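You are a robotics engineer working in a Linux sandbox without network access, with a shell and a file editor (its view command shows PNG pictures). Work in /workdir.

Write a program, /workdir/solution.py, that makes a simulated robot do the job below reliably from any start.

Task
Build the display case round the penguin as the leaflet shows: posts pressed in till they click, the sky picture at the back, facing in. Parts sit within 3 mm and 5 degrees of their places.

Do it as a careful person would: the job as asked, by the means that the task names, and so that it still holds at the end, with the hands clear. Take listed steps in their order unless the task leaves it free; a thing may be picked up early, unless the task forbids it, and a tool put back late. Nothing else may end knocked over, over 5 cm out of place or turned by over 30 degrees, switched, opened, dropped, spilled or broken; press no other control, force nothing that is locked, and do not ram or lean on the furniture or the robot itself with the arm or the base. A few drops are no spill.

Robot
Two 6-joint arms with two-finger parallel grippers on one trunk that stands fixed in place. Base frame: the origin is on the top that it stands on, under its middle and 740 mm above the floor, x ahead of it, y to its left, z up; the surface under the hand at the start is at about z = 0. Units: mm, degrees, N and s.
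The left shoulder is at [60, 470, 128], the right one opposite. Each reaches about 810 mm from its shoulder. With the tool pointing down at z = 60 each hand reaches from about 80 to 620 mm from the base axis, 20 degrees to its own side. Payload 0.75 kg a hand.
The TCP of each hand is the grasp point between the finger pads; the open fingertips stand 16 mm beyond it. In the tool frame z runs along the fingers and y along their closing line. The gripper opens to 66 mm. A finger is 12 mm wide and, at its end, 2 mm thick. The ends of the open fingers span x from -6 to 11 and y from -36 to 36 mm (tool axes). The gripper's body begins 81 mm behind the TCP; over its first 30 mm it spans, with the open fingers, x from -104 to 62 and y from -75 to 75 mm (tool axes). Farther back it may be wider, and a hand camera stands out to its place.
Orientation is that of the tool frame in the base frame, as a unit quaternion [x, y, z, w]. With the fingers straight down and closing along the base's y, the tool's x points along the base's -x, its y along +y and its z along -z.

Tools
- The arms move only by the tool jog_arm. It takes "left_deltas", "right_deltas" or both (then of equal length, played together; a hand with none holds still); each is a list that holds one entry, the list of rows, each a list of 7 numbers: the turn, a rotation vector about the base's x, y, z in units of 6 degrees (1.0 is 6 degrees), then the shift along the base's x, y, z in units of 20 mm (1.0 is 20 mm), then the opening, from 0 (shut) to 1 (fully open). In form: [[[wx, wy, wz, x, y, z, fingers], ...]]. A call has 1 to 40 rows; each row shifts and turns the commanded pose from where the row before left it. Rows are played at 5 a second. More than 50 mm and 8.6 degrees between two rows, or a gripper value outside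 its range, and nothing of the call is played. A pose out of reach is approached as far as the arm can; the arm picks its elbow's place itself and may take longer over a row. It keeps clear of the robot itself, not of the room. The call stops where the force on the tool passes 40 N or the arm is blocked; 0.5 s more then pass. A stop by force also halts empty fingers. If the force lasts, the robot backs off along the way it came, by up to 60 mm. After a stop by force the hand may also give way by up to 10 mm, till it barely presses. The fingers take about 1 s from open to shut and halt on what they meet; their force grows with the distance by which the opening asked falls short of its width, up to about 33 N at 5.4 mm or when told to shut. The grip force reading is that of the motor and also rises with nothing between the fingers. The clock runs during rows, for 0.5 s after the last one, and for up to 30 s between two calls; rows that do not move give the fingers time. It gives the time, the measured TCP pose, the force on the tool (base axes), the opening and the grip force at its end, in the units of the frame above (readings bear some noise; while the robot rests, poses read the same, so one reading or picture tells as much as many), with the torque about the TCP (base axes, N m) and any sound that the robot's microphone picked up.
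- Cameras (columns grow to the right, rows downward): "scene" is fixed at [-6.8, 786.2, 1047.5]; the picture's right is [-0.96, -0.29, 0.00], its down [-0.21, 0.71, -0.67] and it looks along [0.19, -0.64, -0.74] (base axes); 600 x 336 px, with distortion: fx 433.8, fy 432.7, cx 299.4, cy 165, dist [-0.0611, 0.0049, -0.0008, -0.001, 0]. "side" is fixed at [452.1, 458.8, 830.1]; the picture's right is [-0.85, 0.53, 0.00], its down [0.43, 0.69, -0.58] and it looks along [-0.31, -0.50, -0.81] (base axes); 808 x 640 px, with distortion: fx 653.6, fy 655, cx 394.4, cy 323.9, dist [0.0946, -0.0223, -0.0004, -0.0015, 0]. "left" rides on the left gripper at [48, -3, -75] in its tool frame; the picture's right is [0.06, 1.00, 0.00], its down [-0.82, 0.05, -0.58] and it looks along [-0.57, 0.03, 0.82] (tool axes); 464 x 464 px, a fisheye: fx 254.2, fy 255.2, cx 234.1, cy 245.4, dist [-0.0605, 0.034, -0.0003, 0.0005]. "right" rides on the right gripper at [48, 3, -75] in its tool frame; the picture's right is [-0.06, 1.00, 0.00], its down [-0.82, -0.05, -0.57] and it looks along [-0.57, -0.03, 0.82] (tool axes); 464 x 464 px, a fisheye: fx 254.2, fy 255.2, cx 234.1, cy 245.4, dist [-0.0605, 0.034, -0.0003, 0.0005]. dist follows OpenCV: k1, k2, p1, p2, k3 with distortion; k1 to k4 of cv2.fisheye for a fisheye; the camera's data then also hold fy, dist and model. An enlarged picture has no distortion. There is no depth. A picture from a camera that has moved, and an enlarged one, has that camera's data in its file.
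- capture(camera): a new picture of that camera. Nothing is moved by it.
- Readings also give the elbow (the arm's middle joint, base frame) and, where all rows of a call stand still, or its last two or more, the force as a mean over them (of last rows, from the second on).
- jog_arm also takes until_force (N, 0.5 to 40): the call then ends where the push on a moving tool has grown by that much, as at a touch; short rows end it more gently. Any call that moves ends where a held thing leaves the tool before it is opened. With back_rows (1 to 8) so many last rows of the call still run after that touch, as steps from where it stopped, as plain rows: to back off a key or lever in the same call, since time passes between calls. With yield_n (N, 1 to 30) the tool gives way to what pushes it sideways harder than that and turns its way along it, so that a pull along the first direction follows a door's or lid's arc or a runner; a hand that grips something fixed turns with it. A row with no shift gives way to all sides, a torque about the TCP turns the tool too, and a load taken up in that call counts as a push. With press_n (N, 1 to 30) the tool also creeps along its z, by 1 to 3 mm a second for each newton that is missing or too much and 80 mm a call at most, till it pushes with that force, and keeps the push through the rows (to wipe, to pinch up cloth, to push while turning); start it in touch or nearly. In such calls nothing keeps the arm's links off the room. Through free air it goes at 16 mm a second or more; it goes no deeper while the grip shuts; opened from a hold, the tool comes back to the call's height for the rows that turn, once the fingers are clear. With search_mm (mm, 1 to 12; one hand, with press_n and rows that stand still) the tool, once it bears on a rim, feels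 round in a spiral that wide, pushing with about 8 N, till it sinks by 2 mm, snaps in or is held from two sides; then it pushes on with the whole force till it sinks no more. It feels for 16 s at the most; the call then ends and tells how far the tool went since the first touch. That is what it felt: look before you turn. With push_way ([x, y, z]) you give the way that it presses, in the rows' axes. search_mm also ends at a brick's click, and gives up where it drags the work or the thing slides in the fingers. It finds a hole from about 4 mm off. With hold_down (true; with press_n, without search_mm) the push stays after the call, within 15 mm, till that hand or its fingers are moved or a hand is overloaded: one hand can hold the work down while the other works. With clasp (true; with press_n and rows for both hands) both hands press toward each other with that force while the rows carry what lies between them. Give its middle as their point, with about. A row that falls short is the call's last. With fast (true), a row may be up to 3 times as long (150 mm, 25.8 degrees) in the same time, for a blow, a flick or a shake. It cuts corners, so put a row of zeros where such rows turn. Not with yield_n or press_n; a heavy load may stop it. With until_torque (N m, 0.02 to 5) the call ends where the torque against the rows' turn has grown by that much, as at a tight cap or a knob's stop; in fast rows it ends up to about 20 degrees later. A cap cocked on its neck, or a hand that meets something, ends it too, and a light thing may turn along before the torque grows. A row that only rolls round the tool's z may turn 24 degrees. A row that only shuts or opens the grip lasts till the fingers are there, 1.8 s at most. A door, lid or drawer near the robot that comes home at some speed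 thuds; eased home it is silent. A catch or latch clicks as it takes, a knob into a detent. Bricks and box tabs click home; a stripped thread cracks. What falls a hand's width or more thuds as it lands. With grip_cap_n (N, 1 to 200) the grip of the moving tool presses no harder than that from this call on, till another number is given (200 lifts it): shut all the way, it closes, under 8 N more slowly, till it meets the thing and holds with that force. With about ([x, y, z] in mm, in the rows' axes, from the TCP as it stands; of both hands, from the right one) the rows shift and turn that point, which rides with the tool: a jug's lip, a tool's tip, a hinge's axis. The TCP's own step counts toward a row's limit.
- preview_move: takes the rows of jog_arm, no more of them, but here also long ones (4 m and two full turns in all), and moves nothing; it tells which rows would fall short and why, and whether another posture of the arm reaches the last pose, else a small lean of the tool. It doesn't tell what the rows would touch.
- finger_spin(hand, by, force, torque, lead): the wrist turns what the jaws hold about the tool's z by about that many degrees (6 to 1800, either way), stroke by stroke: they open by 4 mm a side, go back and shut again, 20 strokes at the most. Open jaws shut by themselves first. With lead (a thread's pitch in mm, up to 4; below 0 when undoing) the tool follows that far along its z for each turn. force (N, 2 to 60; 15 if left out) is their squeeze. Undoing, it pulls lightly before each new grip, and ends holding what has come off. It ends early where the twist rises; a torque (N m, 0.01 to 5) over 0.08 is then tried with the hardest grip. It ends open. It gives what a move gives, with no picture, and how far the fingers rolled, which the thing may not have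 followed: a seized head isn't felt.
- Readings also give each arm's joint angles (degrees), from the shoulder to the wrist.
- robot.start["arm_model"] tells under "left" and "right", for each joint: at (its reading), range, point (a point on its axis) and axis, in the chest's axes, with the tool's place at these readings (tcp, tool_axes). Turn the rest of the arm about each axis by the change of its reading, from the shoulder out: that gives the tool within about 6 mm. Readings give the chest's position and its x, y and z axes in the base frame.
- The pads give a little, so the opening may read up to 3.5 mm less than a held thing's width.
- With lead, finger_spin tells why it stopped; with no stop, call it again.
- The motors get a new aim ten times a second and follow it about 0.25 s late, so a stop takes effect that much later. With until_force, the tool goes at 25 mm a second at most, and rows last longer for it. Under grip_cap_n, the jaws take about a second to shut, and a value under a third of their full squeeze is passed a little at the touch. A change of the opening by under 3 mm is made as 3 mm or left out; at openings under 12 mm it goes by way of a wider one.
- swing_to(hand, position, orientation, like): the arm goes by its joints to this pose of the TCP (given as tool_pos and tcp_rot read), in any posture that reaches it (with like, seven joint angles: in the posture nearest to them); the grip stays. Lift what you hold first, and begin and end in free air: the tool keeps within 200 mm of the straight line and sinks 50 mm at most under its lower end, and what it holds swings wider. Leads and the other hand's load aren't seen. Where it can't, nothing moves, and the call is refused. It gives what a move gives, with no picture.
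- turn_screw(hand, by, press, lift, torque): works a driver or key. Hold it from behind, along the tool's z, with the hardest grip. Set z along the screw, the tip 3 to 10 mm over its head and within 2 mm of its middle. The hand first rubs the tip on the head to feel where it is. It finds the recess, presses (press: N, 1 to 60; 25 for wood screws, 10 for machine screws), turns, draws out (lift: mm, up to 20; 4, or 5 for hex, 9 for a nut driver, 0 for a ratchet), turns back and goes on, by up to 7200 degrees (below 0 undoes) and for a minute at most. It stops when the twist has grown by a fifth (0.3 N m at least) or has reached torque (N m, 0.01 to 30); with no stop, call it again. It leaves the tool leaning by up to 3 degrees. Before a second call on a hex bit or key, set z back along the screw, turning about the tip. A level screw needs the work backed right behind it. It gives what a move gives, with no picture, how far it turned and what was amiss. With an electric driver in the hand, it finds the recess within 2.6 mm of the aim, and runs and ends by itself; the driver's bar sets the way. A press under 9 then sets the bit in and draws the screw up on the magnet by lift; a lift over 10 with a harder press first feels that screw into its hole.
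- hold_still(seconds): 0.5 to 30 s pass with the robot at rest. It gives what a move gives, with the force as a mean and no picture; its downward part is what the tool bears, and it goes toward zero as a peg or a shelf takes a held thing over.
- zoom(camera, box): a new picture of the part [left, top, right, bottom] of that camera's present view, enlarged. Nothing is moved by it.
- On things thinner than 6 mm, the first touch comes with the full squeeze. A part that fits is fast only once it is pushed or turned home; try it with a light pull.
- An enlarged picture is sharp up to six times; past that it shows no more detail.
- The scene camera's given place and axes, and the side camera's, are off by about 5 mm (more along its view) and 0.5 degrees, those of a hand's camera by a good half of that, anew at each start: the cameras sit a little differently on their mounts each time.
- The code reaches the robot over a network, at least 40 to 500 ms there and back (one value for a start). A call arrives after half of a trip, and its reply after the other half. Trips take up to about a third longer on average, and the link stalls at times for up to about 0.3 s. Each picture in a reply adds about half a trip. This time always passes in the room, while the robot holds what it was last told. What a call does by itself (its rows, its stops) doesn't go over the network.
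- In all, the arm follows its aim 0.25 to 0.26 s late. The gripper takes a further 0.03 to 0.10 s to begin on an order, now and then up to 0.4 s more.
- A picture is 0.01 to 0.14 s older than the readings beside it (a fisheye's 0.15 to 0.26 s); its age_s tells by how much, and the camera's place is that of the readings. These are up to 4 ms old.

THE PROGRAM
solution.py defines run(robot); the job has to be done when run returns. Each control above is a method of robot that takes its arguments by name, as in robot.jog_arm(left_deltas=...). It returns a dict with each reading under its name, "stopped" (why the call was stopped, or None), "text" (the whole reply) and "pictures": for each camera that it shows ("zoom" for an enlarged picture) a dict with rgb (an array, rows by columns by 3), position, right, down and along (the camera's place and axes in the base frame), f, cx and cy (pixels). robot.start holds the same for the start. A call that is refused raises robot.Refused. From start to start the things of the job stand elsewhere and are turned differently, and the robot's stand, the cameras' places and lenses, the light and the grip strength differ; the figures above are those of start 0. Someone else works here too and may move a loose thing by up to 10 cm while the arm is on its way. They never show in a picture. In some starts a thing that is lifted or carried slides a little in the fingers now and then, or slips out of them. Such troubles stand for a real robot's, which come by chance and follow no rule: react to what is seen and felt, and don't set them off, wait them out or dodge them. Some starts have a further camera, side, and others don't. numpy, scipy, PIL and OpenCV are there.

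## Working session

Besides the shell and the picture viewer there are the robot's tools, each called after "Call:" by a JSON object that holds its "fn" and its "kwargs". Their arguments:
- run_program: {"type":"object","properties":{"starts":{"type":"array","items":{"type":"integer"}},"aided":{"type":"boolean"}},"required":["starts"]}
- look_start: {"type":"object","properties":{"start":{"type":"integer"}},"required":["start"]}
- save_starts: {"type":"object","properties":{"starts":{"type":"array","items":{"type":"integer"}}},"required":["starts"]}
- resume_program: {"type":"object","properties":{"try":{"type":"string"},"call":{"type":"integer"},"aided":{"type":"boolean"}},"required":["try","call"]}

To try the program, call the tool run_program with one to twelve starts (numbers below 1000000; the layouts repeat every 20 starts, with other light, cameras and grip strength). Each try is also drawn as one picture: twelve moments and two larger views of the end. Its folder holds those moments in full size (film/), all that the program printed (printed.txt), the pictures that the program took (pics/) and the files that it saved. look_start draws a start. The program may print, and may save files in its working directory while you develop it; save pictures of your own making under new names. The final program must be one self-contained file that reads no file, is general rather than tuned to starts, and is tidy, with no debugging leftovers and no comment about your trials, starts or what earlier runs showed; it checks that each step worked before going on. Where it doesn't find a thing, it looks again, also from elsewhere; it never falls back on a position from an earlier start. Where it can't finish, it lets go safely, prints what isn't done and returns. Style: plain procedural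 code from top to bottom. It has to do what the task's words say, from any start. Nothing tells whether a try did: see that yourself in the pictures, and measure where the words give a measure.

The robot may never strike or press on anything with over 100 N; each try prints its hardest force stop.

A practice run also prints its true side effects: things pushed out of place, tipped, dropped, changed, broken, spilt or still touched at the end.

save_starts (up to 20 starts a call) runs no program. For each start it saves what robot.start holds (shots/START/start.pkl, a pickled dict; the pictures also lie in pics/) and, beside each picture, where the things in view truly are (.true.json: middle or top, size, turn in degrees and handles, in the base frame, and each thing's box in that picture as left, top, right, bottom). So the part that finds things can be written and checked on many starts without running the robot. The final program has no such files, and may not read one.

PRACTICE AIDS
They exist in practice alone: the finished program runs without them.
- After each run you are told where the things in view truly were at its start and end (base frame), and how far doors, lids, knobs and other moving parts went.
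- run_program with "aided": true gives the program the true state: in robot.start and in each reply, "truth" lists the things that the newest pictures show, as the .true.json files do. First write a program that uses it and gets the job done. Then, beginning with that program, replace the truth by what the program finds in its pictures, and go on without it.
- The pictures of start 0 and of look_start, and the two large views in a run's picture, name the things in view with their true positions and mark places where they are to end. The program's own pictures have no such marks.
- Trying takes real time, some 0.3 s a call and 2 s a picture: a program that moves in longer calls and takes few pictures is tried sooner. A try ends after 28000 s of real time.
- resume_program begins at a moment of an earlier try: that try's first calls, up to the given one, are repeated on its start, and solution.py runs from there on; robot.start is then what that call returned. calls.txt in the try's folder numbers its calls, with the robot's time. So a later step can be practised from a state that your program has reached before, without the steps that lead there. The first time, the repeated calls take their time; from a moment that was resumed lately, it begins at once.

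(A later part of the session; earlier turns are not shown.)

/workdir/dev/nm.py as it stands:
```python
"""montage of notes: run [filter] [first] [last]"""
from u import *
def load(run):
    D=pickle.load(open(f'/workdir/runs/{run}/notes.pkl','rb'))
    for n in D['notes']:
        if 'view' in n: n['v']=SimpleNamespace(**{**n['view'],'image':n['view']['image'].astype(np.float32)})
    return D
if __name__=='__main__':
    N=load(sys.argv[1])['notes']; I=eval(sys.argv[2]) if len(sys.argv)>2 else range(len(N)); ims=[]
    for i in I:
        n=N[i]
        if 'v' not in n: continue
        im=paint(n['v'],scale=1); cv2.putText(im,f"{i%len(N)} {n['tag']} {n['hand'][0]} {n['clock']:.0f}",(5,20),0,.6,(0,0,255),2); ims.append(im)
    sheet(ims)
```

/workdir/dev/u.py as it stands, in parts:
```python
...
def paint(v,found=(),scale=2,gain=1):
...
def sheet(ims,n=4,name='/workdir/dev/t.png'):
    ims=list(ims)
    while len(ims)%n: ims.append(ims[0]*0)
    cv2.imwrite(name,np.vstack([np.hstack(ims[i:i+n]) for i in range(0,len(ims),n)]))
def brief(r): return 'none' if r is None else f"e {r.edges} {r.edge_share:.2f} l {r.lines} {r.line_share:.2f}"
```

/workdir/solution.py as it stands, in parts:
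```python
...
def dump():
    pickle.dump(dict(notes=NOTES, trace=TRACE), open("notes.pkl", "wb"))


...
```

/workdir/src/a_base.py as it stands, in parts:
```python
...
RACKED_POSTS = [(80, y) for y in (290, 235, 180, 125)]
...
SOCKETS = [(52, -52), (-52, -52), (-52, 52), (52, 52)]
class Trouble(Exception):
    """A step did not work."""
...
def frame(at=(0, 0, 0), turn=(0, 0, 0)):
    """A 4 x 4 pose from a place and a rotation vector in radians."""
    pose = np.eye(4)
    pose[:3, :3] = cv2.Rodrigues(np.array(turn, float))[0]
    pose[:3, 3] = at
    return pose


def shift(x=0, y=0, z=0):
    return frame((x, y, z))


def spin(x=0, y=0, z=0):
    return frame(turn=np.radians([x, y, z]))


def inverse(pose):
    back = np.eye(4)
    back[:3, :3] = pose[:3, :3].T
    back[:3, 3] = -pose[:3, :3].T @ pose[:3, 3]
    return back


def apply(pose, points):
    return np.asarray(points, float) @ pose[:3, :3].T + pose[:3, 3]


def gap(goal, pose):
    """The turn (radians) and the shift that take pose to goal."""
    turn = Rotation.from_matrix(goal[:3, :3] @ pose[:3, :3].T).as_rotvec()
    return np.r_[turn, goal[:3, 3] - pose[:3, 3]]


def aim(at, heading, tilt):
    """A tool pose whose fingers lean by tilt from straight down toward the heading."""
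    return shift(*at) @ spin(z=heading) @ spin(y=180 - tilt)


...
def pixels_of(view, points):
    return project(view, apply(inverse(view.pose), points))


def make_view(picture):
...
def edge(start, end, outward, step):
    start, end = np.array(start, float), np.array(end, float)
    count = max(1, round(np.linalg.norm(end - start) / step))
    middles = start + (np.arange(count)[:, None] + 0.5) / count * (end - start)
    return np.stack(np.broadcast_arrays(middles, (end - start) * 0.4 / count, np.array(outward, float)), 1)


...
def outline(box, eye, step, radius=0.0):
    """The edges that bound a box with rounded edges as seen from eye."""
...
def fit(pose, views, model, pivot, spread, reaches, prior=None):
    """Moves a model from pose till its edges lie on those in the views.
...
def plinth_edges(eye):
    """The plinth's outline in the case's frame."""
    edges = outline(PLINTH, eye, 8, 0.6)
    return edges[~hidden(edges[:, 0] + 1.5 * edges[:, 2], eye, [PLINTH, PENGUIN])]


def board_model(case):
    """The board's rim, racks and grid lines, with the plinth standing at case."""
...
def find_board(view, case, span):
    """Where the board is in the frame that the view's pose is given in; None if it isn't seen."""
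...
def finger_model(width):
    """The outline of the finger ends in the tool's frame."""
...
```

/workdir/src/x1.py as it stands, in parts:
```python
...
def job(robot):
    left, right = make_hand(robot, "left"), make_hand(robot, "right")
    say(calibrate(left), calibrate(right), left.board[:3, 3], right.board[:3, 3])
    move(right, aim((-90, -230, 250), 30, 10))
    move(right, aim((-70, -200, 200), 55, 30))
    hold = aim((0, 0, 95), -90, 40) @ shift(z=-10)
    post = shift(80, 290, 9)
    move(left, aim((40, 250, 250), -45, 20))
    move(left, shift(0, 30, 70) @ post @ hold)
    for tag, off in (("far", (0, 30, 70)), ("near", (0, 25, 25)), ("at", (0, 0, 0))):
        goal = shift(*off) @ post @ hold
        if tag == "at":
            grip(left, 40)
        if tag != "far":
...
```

```bash
cd /workdir/src; cat > b_arm.py <<'E'


# ---------------------------------------------------------------- the arms
# A hand's true pose in the board's frame is its joint readings, corrected by what its camera
# last saw, run through the arm's model. Moves place the held part, or the TCP of an empty hand.

JOINTS = [0, 1, 3, 4, 5, 6]
FRICTION = np.radians([0.17, 0.75, 0.4, 0.2, 0.25, 0.18])
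STIFFNESS = 1000 * np.array([100, 190, 300, 50, 100, 15])


def forward(hand, angles):
    """The tool's pose at these joint angles, and how it moves with each of them."""
    chain, axes, points = np.eye(4), [], []
    for axis, point, turn in zip(hand.axes, hand.points, angles - hand.zero):
        axes.append(chain[:3, :3] @ axis)
        points.append(apply(chain, point))
        chain = chain @ frame(point, axis * turn) @ shift(*-point)
    tool = chain @ hand.tool
    return tool, np.c_[axes, np.cross(axes, tool[:3, 3] - points)].T


def backward(hand, pose):
    """The joint angles, near the present ones, that put the tool at this pose."""
    angles = hand.angles.copy()
    for _ in range(40):
        tool, jacobian = forward(hand, angles)
        step = np.linalg.solve(jacobian, gap(pose, tool))
        angles += step * min(1, 0.3 / (np.abs(step).max() + 1e-12))
        if np.abs(step).max() < 1e-6:
            return angles
    raise Trouble(f"a place is out of the {hand.name} hand's reach")


def read_pose(reply, name):
    pose = shift(*reply[name + "_tool_pos"])
    pose[:3, :3] = Rotation.from_quat(reply[name + "_tcp_rot"]).as_matrix()
    return pose


def take_readings(hand, reply):
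    hand.angles = np.radians(reply[hand.name + "_joint angles"])[JOINTS]
    hand.angles = backward(hand, read_pose(reply, hand.name))
    hand.width = reply[hand.name + "_gripper_width"]
    hand.force = np.array(reply[hand.name + "_wrist_force"])
    hand.heard += str(reply.get("heard", ""))
    record(hand, reply)


def make_hand(robot, name, kit):
    start = robot.start
    model, chest = start["arm_model"][name], np.array(start["chest position"])
    tool = shift(*(model["tcp"] + chest))
    tool[:3, :3] = Rotation.from_matrix(np.transpose(model["tool_axes"])).as_matrix()
    axes = np.array(model["axis"])[JOINTS]
    hand = SimpleNamespace(
        robot=robot, name=name, kit=kit, tool=tool, zero=np.radians(model["at"])[JOINTS],
        axes=axes / np.linalg.norm(axes, axis=1)[:, None], points=np.array(model["point"])[JOINTS] + chest,
        mount=inverse(read_pose(start, name)) @ make_view(start["pictures"][name]).given,
        board=shift(300), error=np.zeros(6), sag=np.zeros(6), opening=1.0, held=np.eye(4), heard="")
    take_readings(hand, start)
    hand.command = hand.angles.copy()
    return hand


def tool_of(hand):
    return inverse(hand.board) @ forward(hand, hand.angles + hand.error)[0]


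def pose_of(hand):
    return tool_of(hand) @ hand.held


def angles_for(hand, pose):
    return backward(hand, hand.board @ pose @ inverse(hand.held)) - hand.error


def play(hand, rows):
    """Plays rows of (turn in radians, shift in mm)."""
    rows = [[*map(float, np.degrees(row[:3]) / 6), *map(float, row[3:] / 20), hand.opening] for row in rows]
    reply = hand.robot.jog_arm(**{hand.name + "_deltas": [rows]})
    take_readings(hand, reply)
    if reply["stopped"]:
        hand.command = hand.angles + hand.sag
        raise Trouble(f"the {hand.name} hand was stopped: {reply['stopped']}")


def drive(hand, command, speed=60, rest=0):
    """Takes the motors' aim to these joint angles along a straight line."""
    way = gap(forward(hand, command)[0], forward(hand, hand.command)[0])
    span = max(np.linalg.norm(way[3:]), 250 * np.linalg.norm(way[:3]))
    count = max(2, int(np.ceil(5 * span / speed)))
    shares = np.ones(count) if count < 5 else np.r_[0.4, 0.8, np.ones(count - 3), 0.7, 0.4, 0.2]
    rows = [way * share / shares.sum() for share in shares] + [np.zeros(6)] * rest
    hand.command = command
    for first in range(0, len(rows), 40):
        play(hand, rows[first:first + 40])


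def move(hand, goal, speed=150):
    """Goes through free air in one stroke, allowing for the joints' sag and friction."""
    angles = angles_for(hand, goal)
    push = np.clip(2 * (angles - hand.angles), -FRICTION, FRICTION)
    drive(hand, angles + hand.sag + push, speed, rest=1)
    lag = hand.command - hand.angles
    hand.sag = np.clip(hand.sag + np.clip(lag - hand.sag - push, -FRICTION / 2, FRICTION / 2),
                       lag - FRICTION, lag + FRICTION)


def nudge(hand, by, turn=(0, 0, 0), point=(0, 0, 0)):
    """Shifts the motors' aim and turns it about a point of the held part."""
    aimed = inverse(hand.board) @ forward(hand, hand.command + hand.error)[0] @ hand.held
    place = apply(aimed, point)
    drive(hand, angles_for(hand, frame(place + by, turn) @ shift(*-place) @ aimed))


def miss_of(hand, goal, point=(0, 0, 0)):
    """The turn still worth making and the shift that a point of the part lacks to its goal."""
    miss = gap(goal @ shift(*point), pose_of(hand) @ shift(*point))
    return miss[:3] - np.clip(miss[:3], -0.004, 0.004), miss[3:]


def glide(hand, goal, way, stride=2.5, point=(0, 0, 0), patience=16):
    """Creeps along a way to the goal, steering all the while; tells whether it got there.

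    Joints that keep turning one way follow small corrections, while joints at rest stick.
    It gives up once the aim has run ahead of the hand by patience.
    """
    way = np.array(way) / np.linalg.norm(way)
    ahead = 0
    turn, miss = miss_of(hand, goal, point)
    while miss @ way > 0.6:
        if ahead > patience:
            return False
        before = miss @ way
        step = min(stride, max(1.2, 0.45 * before))
        aside = 0.5 * (miss - before * way)
        nudge(hand, step * way + aside * min(1, step / (np.linalg.norm(aside) + 1e-9)), 0.5 * turn, point)
        turn, miss = miss_of(hand, goal, point)
        ahead = max(0, ahead + step - (before - miss @ way))
        trace("glide", hand, goal, point, ahead)
    return True


def bear_down(hand, angles, force, point=(0, 0, 0)):
    """Aims the soft joints so that, from these angles, a point of the part pushes straight down."""
    tool, jacobian = forward(hand, angles)
    push = np.array([0, 0, -force])
    lever = tool[:3, :3] @ apply(hand.held, point)
    drive(hand, angles + hand.sag + jacobian.T @ np.r_[np.cross(lever, push), push] / STIFFNESS)


def grip(hand, width, rows=4):
    hand.opening = width / 66
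    play(hand, [np.zeros(6)] * rows)


def snapshot(hand):
    view = make_view(hand.robot.capture(camera=hand.name)["pictures"][hand.name])
    view.pose = tool_of(hand) @ hand.mount
    return view


def look(hand):
    """Takes a picture and learns from the board in it where the hand truly is."""
    view = snapshot(hand)
    board = find_board(view, hand.kit.case, 0)
    note("look", hand, view, board)
    if board is None:
        raise Trouble(f"the {hand.name} hand's camera does not see the board")
    view.pose = inverse(board.pose) @ view.pose
    hand.error = backward(hand, hand.board @ view.pose @ inverse(hand.mount)) - hand.angles
    return view


def close_up(hand, view, points, margin=8):
    """An enlarged picture of these points, taken from where view was."""
    pixels = pixels_of(view, points)
    size = np.array(view.image.shape[1::-1])
    half = min(max(np.ptp(pixels, axis=0).max() / 2 + margin, size.min() / 12), size.min() / 2 - 1)
    middle = np.clip((pixels.min(0) + pixels.max(0)) / 2, half, size - half)
    box = [int(round(side)) for side in (*(middle - half), *(middle + half))]
    enlarged = make_view(hand.robot.zoom(camera=hand.name, box=box)["pictures"]["zoom"])
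    enlarged.pose = view.pose @ inverse(view.given) @ enlarged.given
    note("zoom", hand, enlarged)
    return enlarged


def calibrate(hand):
    """Finds how the camera sits beside the fingers and where the board lies."""
    view = snapshot(hand)
    view.pose, view.black = hand.mount, -1
    fingers = fit(np.eye(4), [view], finger_model(hand.width), np.zeros(3), (0.3, 0.3, 0.3, 4, 4, 4),
                  (8, 8, 6, 4, 3, 2, 1.5))
    hand.mount = inverse(fingers.pose) @ hand.mount
    view.pose, view.black = tool_of(hand) @ hand.mount, 40
    board = find_board(view, hand.kit.case, 108)
    note("calibrate", hand, view, board)
    if board is None or fingers.edge_share < 0.75:
        return False
    camera = inverse(board.pose) @ view.pose
    x, y, _ = (hand.board @ view.pose)[:3, 3] - camera[:3, 3]
    hand.board = shift(x, y)
    hand.error = backward(hand, hand.board @ camera @ inverse(hand.mount)) - hand.angles
    return True
E
cat > z_debug.py <<'E'


import pickle
np.set_printoptions(precision=2, suppress=True, linewidth=200)
NOTES = []
DEG = np.array([57.296] * 3 + [1] * 3)
DEBUG = SimpleNamespace(calls=0, clock=0.0, hands={})


class Counted:
    def __init__(self, robot):
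        self.inner = robot

    def __getattr__(self, name):
        thing = getattr(self.inner, name)
        if name in ("start", "Refused"):
            return thing

        def call(**arguments):
            DEBUG.calls += 1
            return thing(**arguments)
        return call


def record(hand, reply):
    DEBUG.clock = reply["clock"]
    DEBUG.hands[hand.name] = hand
    hand.reply = {k: v for k, v in reply.items() if k not in ("pictures", "truth")}
    if reply.get("heard") or reply.get("stopped"):
        say("   !!", hand.name, reply.get("heard"), reply.get("stopped"))


def note(tag, hand, view=None, result=None, **more):
    entry = dict(tag=tag, hand=hand.name, clock=DEBUG.clock, call=DEBUG.calls, pose=tool_of(hand), mount=hand.mount,
                 width=hand.width, held=hand.held, case=hand.kit.case, **more)
    if view is not None:
        entry["view"] = {**vars(view), "image": view.image.astype(np.uint8)}
    if result is not None:
        entry["result"] = {k: v for k, v in vars(result).items() if k != "found"}
    NOTES.append(entry)


def say(*words):
    with open("say.txt", "a") as f:
        print(f"{DEBUG.calls:4d} {DEBUG.clock:5.0f} n{len(NOTES) - 1:<3d}", *words, file=f)


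def trace(tag, hand, goal, point=(0, 0, 0), *more):
    say(f"  {tag:6}", hand.name[0], -gap(goal @ shift(*point), pose_of(hand) @ shift(*point)) * DEG, "F", hand.force,
        "w", hand.width, *[np.round(m, 1) for m in more])


def tell(tag, result, reference):
    say(tag, gap(result.pose, reference) * DEG, "doubt", result.doubt, f"e {result.edges} {result.edge_share:.2f}")


def checkpoint(tag):
    hands = {name: {k: v for k, v in vars(hand).items() if k != "robot"} for name, hand in DEBUG.hands.items()}
    pickle.dump((DEBUG.calls, hands), open(f"state_{tag}.pkl", "wb"))
    say("CHECKPOINT", tag)


def restore(robot, path):
    DEBUG.calls, hands = pickle.load(open(path, "rb"))
    DEBUG.hands = {name: SimpleNamespace(robot=robot, **state) for name, state in hands.items()}
    return DEBUG.hands["left"], DEBUG.hands["right"]


def run(robot):
    try:
        job(Counted(robot))
    except Trouble as trouble:
        say("TROUBLE", trouble)
        print("TROUBLE", trouble)
    finally:
        pickle.dump(dict(notes=NOTES), open("notes.pkl", "wb"))
E
cat > c_posts.py <<'E'


# ---------------------------------------------------------------- the posts

DOWN = (0, 0, -1)
FLAT = (0.01, 0.01, 3, 3, 3, 0.01)
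POST_HOLD = aim((0, 0, 95), -90, 42) @ shift(z=-10)


def see_case(hand, view):
    """Follows the plinth, which stands loose on the board."""
    case = hand.kit.case
    result = fit(case, [view], lambda eye, reach: [("on blue", plinth_edges(eye))], case[:3, 3], FLAT, (6, 4, 2.5, 1.5))
    tell("case", result, case)
    if result.edges < 12 or result.edge_share < 0.5:
        raise Trouble("the plinth is not where it was")
    hand.kit.case = result.pose


def post_model(eye, reach):
    """The lower part of a post: its outline and the groove that faces the eye."""
    body = outline((-8, -8, 0, 8, 8, 124), eye, 4, 0.6)
    facing = spin(z=90 * round(np.degrees(np.arctan2(eye[1], eye[0])) / 90))
    groove = [edge((8, 2 * side, 16), (8, 2 * side, 72), (0, side, 0), 4) for side in (1, -1)]
    groove.append(edge((8, -1.5, 14), (8, 1.5, 14), (0, 0, -1), 1.5))
    return [("any", body[body[:, 0, 2] < 72]), ("dark", np.concatenate(groove) @ facing[:3, :3].T)]


def see_held_post(hand, view):
    post = pose_of(hand)
    enlarged = close_up(hand, view, apply(post, [(0, 0, -8), (0, 0, 75)]))
    enlarged.black = -1
    result = fit(post, [enlarged], post_model, apply(post, (0, 0, 90)), (1.5, 0.5, 0.5, 0.7, 0.7, 1.5), (4, 3, 2, 1.2, 0.8))
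    tell("post", result, post)
    hand.held = inverse(tool_of(hand)) @ result.pose


def take_post(hand, place):
    post = shift(*place, 9)
    hold = post @ POST_HOLD
    move(hand, shift(0, 30, 80) @ hold)
    look(hand)
    grip(hand, 40, 1)
    move(hand, shift(0, 20, 24) @ hold, 80)
    look(hand)
    glide(hand, hold, (0, -20, -24), 5)
    grip(hand, 14, 4)
    grip(hand, 0, 3)
    trace("taken", hand, hold, (0, 0, 0), hand.reply[hand.name + "_grasp_force"])
    hand.held = inverse(tool_of(hand)) @ post
    move(hand, shift(z=35) @ post, 40)
    move(hand, shift(z=152) @ post)


def enter_socket(hand, socket):
    """Leads a post in by one corner of its foot; tells whether it went in."""
    entry = socket @ shift(-1.3, 1.3) @ spin(x=4, y=4)
    glide(hand, shift(z=1) @ entry, DOWN)
    for step in range(12):
        if miss_of(hand, socket)[1][2] > 4:
            return True
        nudge(hand, np.array([0, 0, -1.5]) if step < 3 else socket[:3, :3] @ (0.6, -0.5, -0.8))
        trace("enter", hand, socket)
    return False


def press_post(hand, socket):
    """Sets an entered post upright and presses it down; tells whether it clicked."""
    for _ in range(8):
        turn, miss = miss_of(hand, socket)
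        if np.abs(turn).max() < 0.008:
            break
        nudge(hand, np.array([0, 0, -1.0 if miss[2] < 11 else 0]), 0.6 * turn)
        trace("right", hand, socket)
    for force in range(6, 37, 3):
        bear_down(hand, hand.angles, force)
        trace("press", hand, socket, (0, 0, 0), force)
        if "snap" in hand.heard or miss_of(hand, socket)[1][2] > 17:
            break
    bear_down(hand, hand.angles, 0)
    trace("eased", hand, socket)
    return "snap" in hand.heard


def set_post(hand, place):
    kit = hand.kit
    seat = shift(*place, 31)
    move(hand, shift(z=130) @ kit.case @ seat)
    view = look(hand)
    see_case(hand, view)
    for attempt in range(4):
        move(hand, kit.case @ seat @ shift(z=45) @ spin(x=4, y=4), 100)
        move(hand, kit.case @ seat @ shift(-1.3, 1.3, 20) @ spin(x=4, y=4), 60)
        view = look(hand)
        see_case(hand, view)
        see_held_post(hand, view)
        hand.heard = ""
        if enter_socket(hand, kit.case @ seat):
            break
    clicked = press_post(hand, kit.case @ seat)
    say("clicked", clicked, "attempt", attempt)
    hand.held = np.eye(4)
    grip(hand, 40, 4)
    move(hand, shift(0, 20, 90) @ pose_of(hand), 80)
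E
cat > x3.py <<'E'


def job(robot):
    kit = SimpleNamespace(case=np.eye(4))
    left, right = make_hand(robot, "left", kit), make_hand(robot, "right", kit)
    say(calibrate(left), calibrate(right), left.board[:3, 3], right.board[:3, 3])
    move(right, aim((-90, -260, 250), 30, 10))
    move(left, aim((40, 250, 250), -45, 20))
    for number, (place, socket) in enumerate(zip(RACKED_POSTS, SOCKETS)):
        take_post(left, place)
        set_post(left, socket)
        checkpoint(f"post{number}")
    look(left)
E
cat a_base.py b_arm.py c_posts.py z_debug.py x3.py > ../solution.py; python3 -m pyflakes ../solution.py 2>/dev/null | head; python3 -c "import ast;ast.parse(open('../solution.py').read())"
```

```text
(no output)
```

Call:
{"fn": "run_program", "kwargs": {"starts": [15,7,1]}}

```text
start 15: the program ran to its end; ended at 34 s after 23 calls; force stops 0; side effects: case post is still touched; picture: runs/014_start15/film.png
truly, at the start (base frame, mm): sky pane middle [370.0, -215.0, 68.0], turned -90.0 degrees; clear pane middle [310.0, -215.0, 68.0], turned -90.0 degrees; clear pane middle [250.0, -215.0, 68.0], turned -90.0 degrees; clear pane middle [190.0, -215.0, 68.0], turned -90.0 degrees; case lid middle [247.0, 255.0, 22.0], turned -10.0 degrees; grooved corner post middle [355.0, 290.0, 75.0], turned -90.0 degrees; grooved corner post middle [355.0, 235.0, 75.0], turned -90.0 degrees; grooved corner post middle [355.0, 180.0, 75.0], turned -90.0 degrees; grooved corner post middle [355.0, 125.0, 75.0], turned -90.0 degrees; penguin plinth middle [275.0, 0.0, 54.0], turned -90.0 degrees; blue work board middle [295.0, 0.0, 16.0], turned -90.0 degrees; display case leaflet middle [590.0, 2.0, 133.0], turned -89.0 degrees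; clay doughnut middle [240.0, 580.0, 9.0], turned 90.0 degrees
truly, at the end (base frame, mm): sky pane middle [370.0, -215.0, 68.0], turned -90.0 degrees; clear pane middle [310.0, -215.0, 68.0], turned -90.0 degrees; clear pane middle [250.0, -215.0, 68.0], turned -90.0 degrees; clear pane middle [190.0, -215.0, 68.0], turned -90.0 degrees; case lid middle [247.0, 255.0, 22.0], turned -10.0 degrees; grooved corner post middle [327.0, -58.0, 223.0], turned -90.0 degrees; grooved corner post middle [355.0, 235.0, 75.0], turned -90.0 degrees; grooved corner post middle [355.0, 180.0, 75.0], turned -90.0 degrees; grooved corner post middle [355.0, 125.0, 75.0], turned -90.0 degrees; penguin plinth middle [275.0, 0.0, 54.0], turned -90.0 degrees; blue work board middle [295.0, 0.0, 16.0], turned -90.0 degrees; display case leaflet middle [590.0, 2.0, 133.0], turned -89.0 degrees
TROUBLE the plinth is not where it was

start 7: the program ran to its end; ended at 33 s after 21 calls; force stops 0; side effects: case post is still touched; picture: runs/014_start7/film.png
truly, at the start (base frame, mm): sky pane middle [420.0, -265.0, 68.0], turned -90.0 degrees; clear pane middle [360.0, -265.0, 68.0], turned -90.0 degrees; clear pane middle [300.0, -265.0, 68.0], turned -90.0 degrees; clear pane middle [240.0, -265.0, 68.0], turned -90.0 degrees; case lid middle [263.0, 218.0, 22.0], turned 65.0 degrees; grooved corner post middle [405.0, 240.0, 75.0], turned -90.0 degrees; grooved corner post middle [405.0, 185.0, 75.0], turned -90.0 degrees; grooved corner post middle [405.0, 130.0, 75.0], turned -90.0 degrees; grooved corner post middle [405.0, 75.0, 75.0], turned -90.0 degrees; penguin plinth middle [325.0, -50.0, 54.0], turned -90.0 degrees; blue work board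 middle [345.0, -50.0, 16.0], turned -90.0 degrees; display case leaflet middle [628.0, 3.0, 133.0], turned -91.0 degrees
truly, at the end (base frame, mm): sky pane middle [420.0, -265.0, 68.0], turned -90.0 degrees; clear pane middle [360.0, -265.0, 68.0], turned -90.0 degrees; clear pane middle [300.0, -265.0, 68.0], turned -90.0 degrees; clear pane middle [240.0, -265.0, 68.0], turned -90.0 degrees; case lid middle [263.0, 218.0, 22.0], turned 65.0 degrees; grooved corner post middle [407.0, 239.0, 229.0], turned -90.0 degrees; grooved corner post middle [405.0, 185.0, 75.0], turned -90.0 degrees; grooved corner post middle [405.0, 130.0, 75.0], turned -90.0 degrees; grooved corner post middle [405.0, 75.0, 75.0], turned -90.0 degrees; penguin plinth middle [325.0, -50.0, 54.0], turned -90.0 degrees; blue work board middle [345.0, -50.0, 16.0], turned -90.0 degrees; display case leaflet middle [628.0, 3.0, 133.0], turned -91.0 degrees; clay doughnut middle [290.0, 530.0, 9.0], turned 90.0 degrees
TROUBLE a place is out of the left hand's reach

start 1: the program ran to its end; ended at 38 s after 26 calls; force stops 0; side effects: case post is still touched; picture: runs/014_start1/film.png
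truly, at the start (base frame, mm): sky pane middle [420.0, -165.0, 68.0], turned -90.0 degrees; clear pane middle [360.0, -165.0, 68.0], turned -90.0 degrees; clear pane middle [300.0, -165.0, 68.0], turned -90.0 degrees; clear pane middle [240.0, -165.0, 68.0], turned -90.0 degrees; case lid middle [256.0, 329.0, 22.0], turned -93.0 degrees; grooved corner post middle [405.0, 340.0, 75.0], turned -90.0 degrees; grooved corner post middle [405.0, 285.0, 75.0], turned -90.0 degrees; grooved corner post middle [405.0, 230.0, 75.0], turned -90.0 degrees; grooved corner post middle [405.0, 175.0, 75.0], turned -90.0 degrees; penguin plinth middle [325.0, 50.0, 54.0], turned -90.0 degrees; blue work board middle [345.0, 50.0, 16.0], turned -90.0 degrees; display case leaflet middle [634.0, -26.0, 133.0], turned -90.0 degrees; clay doughnut middle [290.0, 630.0, 9.0], turned 90.0 degrees
truly, at the end (base frame, mm): sky pane middle [420.0, -165.0, 68.0], turned -90.0 degrees; clear pane middle [360.0, -165.0, 68.0], turned -90.0 degrees; clear pane middle [300.0, -165.0, 68.0], turned -90.0 degrees; clear pane middle [240.0, -165.0, 68.0], turned -90.0 degrees; case lid middle [256.0, 329.0, 22.0], turned -93.0 degrees; grooved corner post middle [381.0, -7.0, 119.0], turned -90.0 degrees; grooved corner post middle [405.0, 285.0, 75.0], turned -90.0 degrees; grooved corner post middle [405.0, 230.0, 75.0], turned -90.0 degrees; grooved corner post middle [405.0, 175.0, 75.0], turned -90.0 degrees; penguin plinth middle [325.0, 50.0, 54.0], turned -90.0 degrees; blue work board middle [345.0, 50.0, 16.0], turned -90.0 degrees; display case leaflet middle [634.0, -26.0, 133.0], turned -90.0 degrees
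TROUBLE the plinth is not where it was
```

```bash
cd /workdir/runs; for s in 15 7 1; do cat 014_start$s/say.txt | cut -c1-170; done; cd ../dev; cat > t29.py <<'E'
from nm import *
ims=[]
for run in ('014_start15','014_start1'):
    N=load(run)['notes']
    for n in N[-2:]:
        v=n['v']
        if 'result' in n: v.pose=inverse(n['result']['pose'])@v.pose
        r=fit(np.eye(4),[v],lambda e,r:[("on blue",plinth_edges(e))],np.zeros(3),(0.01,0.01,3,3,3,.01),(6,4,2.5,1.5))
        ims.append(paint(v,r.found,1))
sheet(ims)
E
python3 t29.py
```

```text
   2     0 n1   True True [277.47   0.02   0.  ] [278.2    2.36   0.  ]
  10    16 n3     glide  l [-0.04  0.8  -0.32 -0.59 17.04 18.07] F [2.1 0.7 1.2] w 40.0 0
  11    17 n3     glide  l [ 0.01 -0.04 -0.25  0.23 12.88 15.67] F [0.3 0.  1.5] w 40.0 0.5
  12    18 n3     glide  l [-0.01 -0.   -0.17 -0.05  9.79 12.47] F [0.4 0.6 2. ] w 40.0 1.0
  13    19 n3     glide  l [ 0.02  0.18 -0.15 -0.44  7.1   8.66] F [ 1.9 -0.3  2. ] w 40.0 1.4
  14    20 n3     glide  l [ 0.07  0.08 -0.2   0.17  3.83  4.35] F [ 0.8 -0.2  1.7] w 40.0 1.0
  15    21 n3     glide  l [ 0.07  0.08 -0.19  0.07  2.64  2.54] F [ 0.9 -0.3  2.6] w 40.0 1.4
  16    22 n3     glide  l [ 0.    0.15 -0.22  0.18  1.15  0.23] F [0.8 0.4 2.7] w 40.0 0.4
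  17    23 n3     glide  l [ 0.    0.15 -0.22 -0.12  0.85  0.03] F [1.  0.5 2. ] w 40.0 1.2
  19    26 n3     taken  l [-0.15  0.21 -0.07  0.09 -0.05 -0.37] F [0.4 0.6 4.9] w 15.1 29.6
  23    34 n4   case [ 0.   -0.   -0.25  0.43 -0.07 -0.  ] doubt [0.01 0.01 1.03 1.2  0.85 0.01] e 6 1.00
  23    34 n4   TROUBLE the plinth is not where it was
   2     0 n1   True True [327.9  -54.77   0.  ] [325.38 -47.27   0.  ]
  10    17 n3     glide  l [-0.11  0.01 -0.61 -0.48 17.38 20.74] F [0.1 0.8 1.9] w 40.0 0.4
  11    18 n3     glide  l [-0.17  0.06 -0.31  0.44 14.33 17.18] F [ 0.8 -0.2  1.9] w 40.0 0.8
  12    19 n3     glide  l [-0.11  0.13 -0.18 -0.16 10.7  13.48] F [0.9 0.4 1.3] w 40.0 0.6
  13    20 n3     glide  l [ 0.02  0.34  0.06 -0.18  7.98  9.38] F [0.2 0.8 1.7] w 40.0 0.7
  14    22 n3     glide  l [ 0.07  0.37  0.11 -0.05  4.49  4.77] F [-0.1  0.2  1.7] w 40.0 0
  15    23 n3     glide  l [-0.25 -0.18 -0.32  0.3   2.33  3.07] F [ 0.8 -0.7  2. ] w 40.0 0.3
  16    24 n3     glide  l [-0.23 -0.17 -0.3  -0.15  1.26  1.53] F [-0.5  0.9  1.5] w 40.0 0.1
  17    25 n3     glide  l [-0.22 -0.16 -0.29 -0.23  0.08  0.71] F [1.  0.  1.8] w 40.0 0
  19    29 n3     taken  l [-0.3  -0.02 -0.16 -0.09 -0.1   0.21] F [1.  0.3 5. ] w 14.9 32.9
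  21    33 n3   TROUBLE a place is out of the left hand's reach
   2     0 n1   True True [329.41  56.14   0.  ] [330.7   46.16   0.  ]
  10    16 n3     glide  l [-0.18  0.33 -0.62  0.35 17.39 19.3 ] F [0.5 0.7 1.9] w 40.0 0.8
  11    18 n3     glide  l [-0.08  0.17 -0.32  0.58 13.74 15.84] F [0.3 0.9 2.3] w 40.0 0.8
  12    19 n3     glide  l [-0.01  0.29 -0.21  0.19 10.67 12.06] F [0.5 0.  2.3] w 40.0 0.9
  13    20 n3     glide  l [-0.08  0.2  -0.19  0.52  6.9   9.38] F [0.4 0.2 2.3] w 40.0 1.4
  14    21 n3     glide  l [-0.08  0.2  -0.21  0.24  3.82  6.29] F [1.1 0.2 1.5] w 40.0 2.1
  15    22 n3     glide  l [-0.    0.12 -0.2  -0.08  2.34  2.61] F [1.7 0.8 2.3] w 40.0 1.6
  16    23 n3     glide  l [-0.    0.11 -0.2  -0.68  0.95  1.32] F [1.2 1.1 2.1] w 40.0 1.3
  17    24 n3     glide  l [-0.15  0.27 -0.27 -0.11  0.75 -0.7 ] F [-0.4  0.2  1.3] w 40.0 0.8
  19    27 n3     taken  l [-0.18  0.24 -0.35 -0.09 -0.35 -0.9 ] F [0.3 0.1 3.4] w 15.1 24.7
  23    34 n4   case [ 0.   -0.    0.09 -0.09  0.15 -0.  ] doubt [0.01 0.01 0.22 0.38 0.15 0.01] e 19 1.00
  26    38 n5   case [-0.   -0.   -0.18  0.01  0.08 -0.  ] doubt [0.01 0.01 0.37 0.28 0.3  0.01] e 10 0.83
  26    38 n5   TROUBLE the plinth is not where it was
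```

View /workdir/dev/t.png

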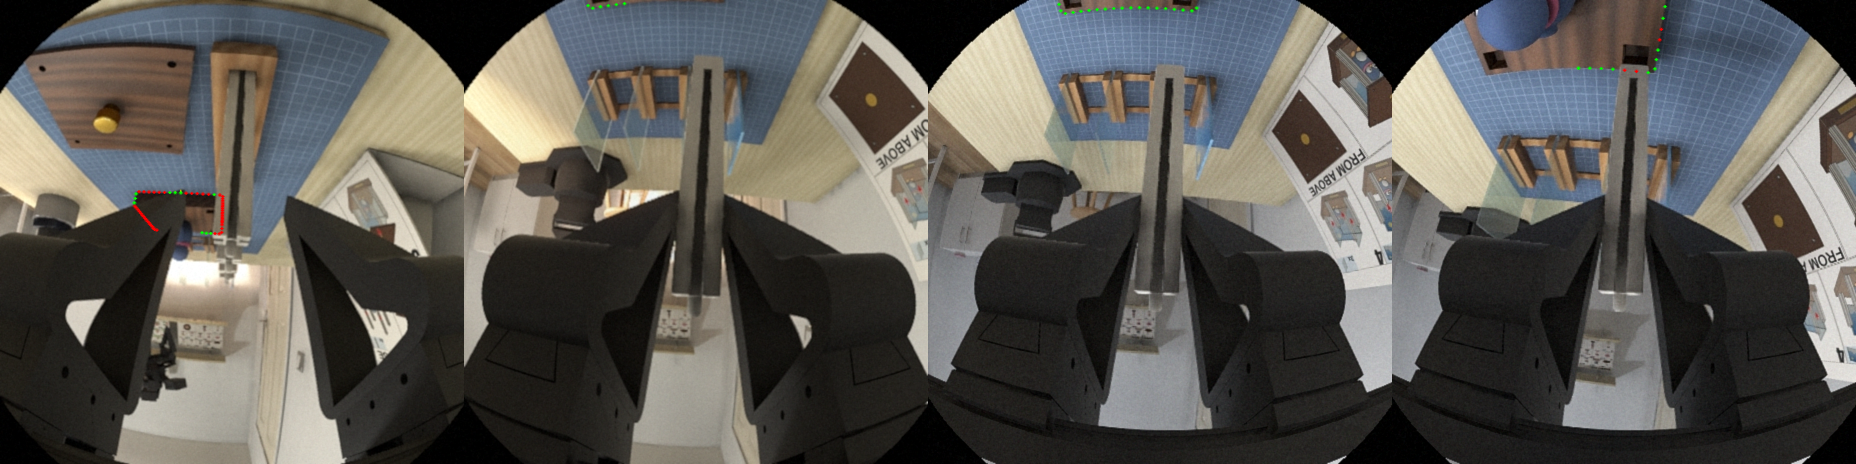

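```bash
cd /workdir/src; python3 - <<'E'
s=open('c_posts.py').read()
s=s.replace('''def see_case(hand, view):
    """Follows the plinth, which stands loose on the board."""
    case = hand.kit.case
    result = fit(case, [view], lambda eye, reach: [("on blue", plinth_edges(eye))], case[:3, 3], FLAT, (6, 4, 2.5, 1.5))
    tell("case", result, case)
    if result.edges < 12 or result.edge_share < 0.5:
        raise Trouble("the plinth is not where it was")
    hand.kit.case = result.pose
''','''def fit_case(case, view, spread, reaches):
    result = fit(case, [view], lambda eye, reach: [("on blue", plinth_edges(eye))], case[:3, 3],
                 np.array([0.01, 0.01, 1, 1, 1, 0.01]) * spread, reaches)
    tell("case", result, case)
    return result


def see_case(hand):
    """Follows the plinth, which stands loose on the board."""
    result = fit_case(hand.kit.case, look(hand), 5, (10, 6, 4, 2.5, 1.5))
    if result.edges < 25 or result.edge_share < 0.5:
        raise Trouble("the plinth is not where it was")
    hand.kit.case = result.pose
''')
s=s.replace('''def set_post(hand, place):
    kit = hand.kit
    seat = shift(*place, 31)
    move(hand, shift(z=130) @ kit.case @ seat)
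    view = look(hand)
    see_case(hand, view)
    for attempt in range(4):
''','''def set_post(hand, other, place):
    kit = hand.kit
    seat = shift(*place, 31)
    see_case(other)
    move(hand, kit.case @ shift(place[0], max(place[1], 0), 161))
    look(hand)
    for attempt in range(4):
''')
s=s.replace('''        view = look(hand)
        see_case(hand, view)
        see_held_post''','''        see_case(other)
        view = look(hand)
        kit.case = fit_case(kit.case, view, 0.4, (2.5, 1.5)).pose
        see_held_post''')
open('c_posts.py','w').write(s)
s=open('x3.py').read()
s=s.replace("set_post(left, socket)","set_post(left, right, socket)").replace("    move(right, aim((-90, -260, 250), 30, 10))\n","    move(right, aim((-90, -230, 250), 30, 10))\n    move(right, aim((-70, -200, 200), 55, 30))\n").replace("    look(left)\n","    see_case(right)\n")
open('x3.py','w').write(s)
E
cat a_base.py b_arm.py c_posts.py z_debug.py x3.py > ../solution.py
```

```text
(no output)
```

Call:
{"fn": "run_program", "kwargs": {"starts": [15,7,1]}}

```text
start 15: the program ran to its end; ended at 33 s after 23 calls; force stops 0; side effects: case post is still touched; picture: runs/015_start15/film.png
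truly, at the start (base frame, mm): sky pane middle [370.0, -215.0, 68.0], turned -90.0 degrees; clear pane middle [310.0, -215.0, 68.0], turned -90.0 degrees; clear pane middle [250.0, -215.0, 68.0], turned -90.0 degrees; clear pane middle [190.0, -215.0, 68.0], turned -90.0 degrees; case lid middle [247.0, 255.0, 22.0], turned -10.0 degrees; grooved corner post middle [355.0, 290.0, 75.0], turned -90.0 degrees; grooved corner post middle [355.0, 235.0, 75.0], turned -90.0 degrees; grooved corner post middle [355.0, 180.0, 75.0], turned -90.0 degrees; grooved corner post middle [355.0, 125.0, 75.0], turned -90.0 degrees; penguin plinth middle [275.0, 0.0, 54.0], turned -90.0 degrees; blue work board middle [295.0, 0.0, 16.0], turned -90.0 degrees; display case leaflet middle [590.0, 2.0, 133.0], turned -89.0 degrees; clay doughnut middle [240.0, 580.0, 9.0], turned 90.0 degrees
truly, at the end (base frame, mm): sky pane middle [370.0, -215.0, 68.0], turned -90.0 degrees; clear pane middle [310.0, -215.0, 68.0], turned -90.0 degrees; clear pane middle [250.0, -215.0, 68.0], turned -90.0 degrees; clear pane middle [190.0, -215.0, 68.0], turned -90.0 degrees; case lid middle [247.0, 255.0, 22.0], turned -10.0 degrees; grooved corner post middle [356.0, 288.0, 227.0], turned -90.0 degrees; grooved corner post middle [355.0, 235.0, 75.0], turned -90.0 degrees; grooved corner post middle [355.0, 180.0, 75.0], turned -90.0 degrees; grooved corner post middle [355.0, 125.0, 75.0], turned -90.0 degrees; penguin plinth middle [275.0, 0.0, 54.0], turned -90.0 degrees; blue work board middle [295.0, 0.0, 16.0], turned -90.0 degrees; clay doughnut middle [240.0, 580.0, 9.0], turned 90.0 degrees; display case leaflet middle [590.0, 2.0, 133.0], turned -89.0 degrees
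TROUBLE the plinth is not where it was

start 7: the program ran to its end; ended at 44 s after 28 calls; force stops 0; side effects: case post is still touched; picture: runs/015_start7/film.png
truly, at the start (base frame, mm): sky pane middle [420.0, -265.0, 68.0], turned -90.0 degrees; clear pane middle [360.0, -265.0, 68.0], turned -90.0 degrees; clear pane middle [300.0, -265.0, 68.0], turned -90.0 degrees; clear pane middle [240.0, -265.0, 68.0], turned -90.0 degrees; case lid middle [263.0, 218.0, 22.0], turned 65.0 degrees; grooved corner post middle [405.0, 240.0, 75.0], turned -90.0 degrees; grooved corner post middle [405.0, 185.0, 75.0], turned -90.0 degrees; grooved corner post middle [405.0, 130.0, 75.0], turned -90.0 degrees; grooved corner post middle [405.0, 75.0, 75.0], turned -90.0 degrees; penguin plinth middle [325.0, -50.0, 54.0], turned -90.0 degrees; blue work board middle [345.0, -50.0, 16.0], turned -90.0 degrees; display case leaflet middle [628.0, 3.0, 133.0], turned -91.0 degrees
truly, at the end (base frame, mm): sky pane middle [420.0, -265.0, 68.0], turned -90.0 degrees; clear pane middle [360.0, -265.0, 68.0], turned -90.0 degrees; clear pane middle [300.0, -265.0, 68.0], turned -90.0 degrees; clear pane middle [240.0, -265.0, 68.0], turned -90.0 degrees; case lid middle [263.0, 218.0, 22.0], turned 65.0 degrees; grooved corner post middle [376.0, -100.0, 110.0], turned -91.0 degrees; grooved corner post middle [405.0, 185.0, 75.0], turned -90.0 degrees; grooved corner post middle [405.0, 130.0, 75.0], turned -90.0 degrees; grooved corner post middle [405.0, 75.0, 75.0], turned -90.0 degrees; penguin plinth middle [325.0, -50.0, 54.0], turned -90.0 degrees; blue work board middle [345.0, -50.0, 16.0], turned -90.0 degrees; display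 case leaflet middle [628.0, 3.0, 133.0], turned -91.0 degrees
TROUBLE the plinth is not where it was

start 1: the program ran to its end; ended at 35 s after 24 calls; force stops 0; side effects: case post is still touched; picture: runs/015_start1/film.png
truly, at the start (base frame, mm): sky pane middle [420.0, -165.0, 68.0], turned -90.0 degrees; clear pane middle [360.0, -165.0, 68.0], turned -90.0 degrees; clear pane middle [300.0, -165.0, 68.0], turned -90.0 degrees; clear pane middle [240.0, -165.0, 68.0], turned -90.0 degrees; case lid middle [256.0, 329.0, 22.0], turned -93.0 degrees; grooved corner post middle [405.0, 340.0, 75.0], turned -90.0 degrees; grooved corner post middle [405.0, 285.0, 75.0], turned -90.0 degrees; grooved corner post middle [405.0, 230.0, 75.0], turned -90.0 degrees; grooved corner post middle [405.0, 175.0, 75.0], turned -90.0 degrees; penguin plinth middle [325.0, 50.0, 54.0], turned -90.0 degrees; blue work board middle [345.0, 50.0, 16.0], turned -90.0 degrees; display case leaflet middle [634.0, -26.0, 133.0], turned -90.0 degrees; clay doughnut middle [290.0, 630.0, 9.0], turned 90.0 degrees
truly, at the end (base frame, mm): sky pane middle [420.0, -165.0, 68.0], turned -90.0 degrees; clear pane middle [360.0, -165.0, 68.0], turned -90.0 degrees; clear pane middle [300.0, -165.0, 68.0], turned -90.0 degrees; clear pane middle [240.0, -165.0, 68.0], turned -90.0 degrees; case lid middle [256.0, 329.0, 22.0], turned -93.0 degrees; grooved corner post middle [404.0, 339.0, 226.0], turned -90.0 degrees; grooved corner post middle [405.0, 285.0, 75.0], turned -90.0 degrees; grooved corner post middle [405.0, 230.0, 75.0], turned -90.0 degrees; grooved corner post middle [405.0, 175.0, 75.0], turned -90.0 degrees; penguin plinth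 middle [325.0, 50.0, 54.0], turned -90.0 degrees; blue work board middle [345.0, 50.0, 16.0], turned -90.0 degrees; clay doughnut middle [290.0, 630.0, 9.0], turned 90.0 degrees; display case leaflet middle [634.0, -26.0, 133.0], turned -90.0 degrees
TROUBLE the right hand's camera does not see the board
```

```bash
cd /workdir/runs; for s in 15 7 1; do echo == $s; grep -v 'glide' 015_start$s/say.txt | cut -c1-150 | head -60; done
```

```text
== 15
   2     0 n1   True True [277.47   0.02   0.  ] [278.18   2.35   0.  ]
  20    29 n3     taken  l [ 0.17  0.55 -0.22 -0.55 -0.06 -1.43] F [-1.6  2.5  2.8] w 15.1 29.6
  23    33 n4   case [-0.01  0.    0.09 -0.27  0.21 -0.01] doubt [0.05 0.05 0.3  0.24 0.41 0.05] e 27 0.49
  23    33 n4   TROUBLE the plinth is not where it was
== 7
   2     0 n1   True True [327.9  -54.77   0.  ] [325.37 -47.27   0.  ]
  20    31 n3     taken  l [-0.08 -0.14 -0.29 -0.09  0.01  0.42] F [-1.2  1.1  2.8] w 15.2 32.9
  23    36 n4   case [-0.    0.01 -0.62  0.35  0.67 -0.01] doubt [0.05 0.05 0.23 0.17 0.5  0.05] e 31 0.67
  28    43 n6   case [-0.    0.    0.04  0.09 -0.31 -0.01] doubt [0.05 0.05 0.28 0.22 1.04 0.05] e 22 0.50
  28    43 n6   TROUBLE the plinth is not where it was
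== 1
   2     0 n1   True True [329.41  56.14   0.  ] [330.71  46.13   0.  ]
  21    30 n3     taken  l [-0.06  0.17 -0.03 -0.53 -0.22 -2.45] F [2.2 1.1 3.2] w 15.1 24.9
  24    35 n4   TROUBLE the right hand's camera does not see the board
```

```bash
cd /workdir/dev; cat > t29.py <<'E'
from nm import *
ims=[]
for run in ('015_start15','015_start7','015_start1'):
    N=load(run)['notes']
    for n in N[-1:]:
        v=n['v']; v.pose=n['pose']@n['mount']
        if 'result' in n: 
            v.pose=inverse(n['result']['pose'])@v.pose
            r=fit(np.eye(4),[v],lambda e,r:[("on blue",plinth_edges(e))],np.zeros(3),(0.01,0.01,3,3,3,.01),(6,4,2.5,1.5))
        else:
            m=board_model(np.eye(4)); r=fit(np.eye(4),[v],m,v.pose[:3,3],(4,4,4,10,10,10),(20,14,8,5,4,3,2)); print(brief(r),gap(r.pose,np.eye(4))*DEG)
        ims.append(paint(v,r.found,2))
sheet(ims,3)
E
python3 t29.py
```

```text
e 256 0.61 l 362 0.38 [-0.23 -0.01  0.14 -0.94  0.84 -2.63]
```

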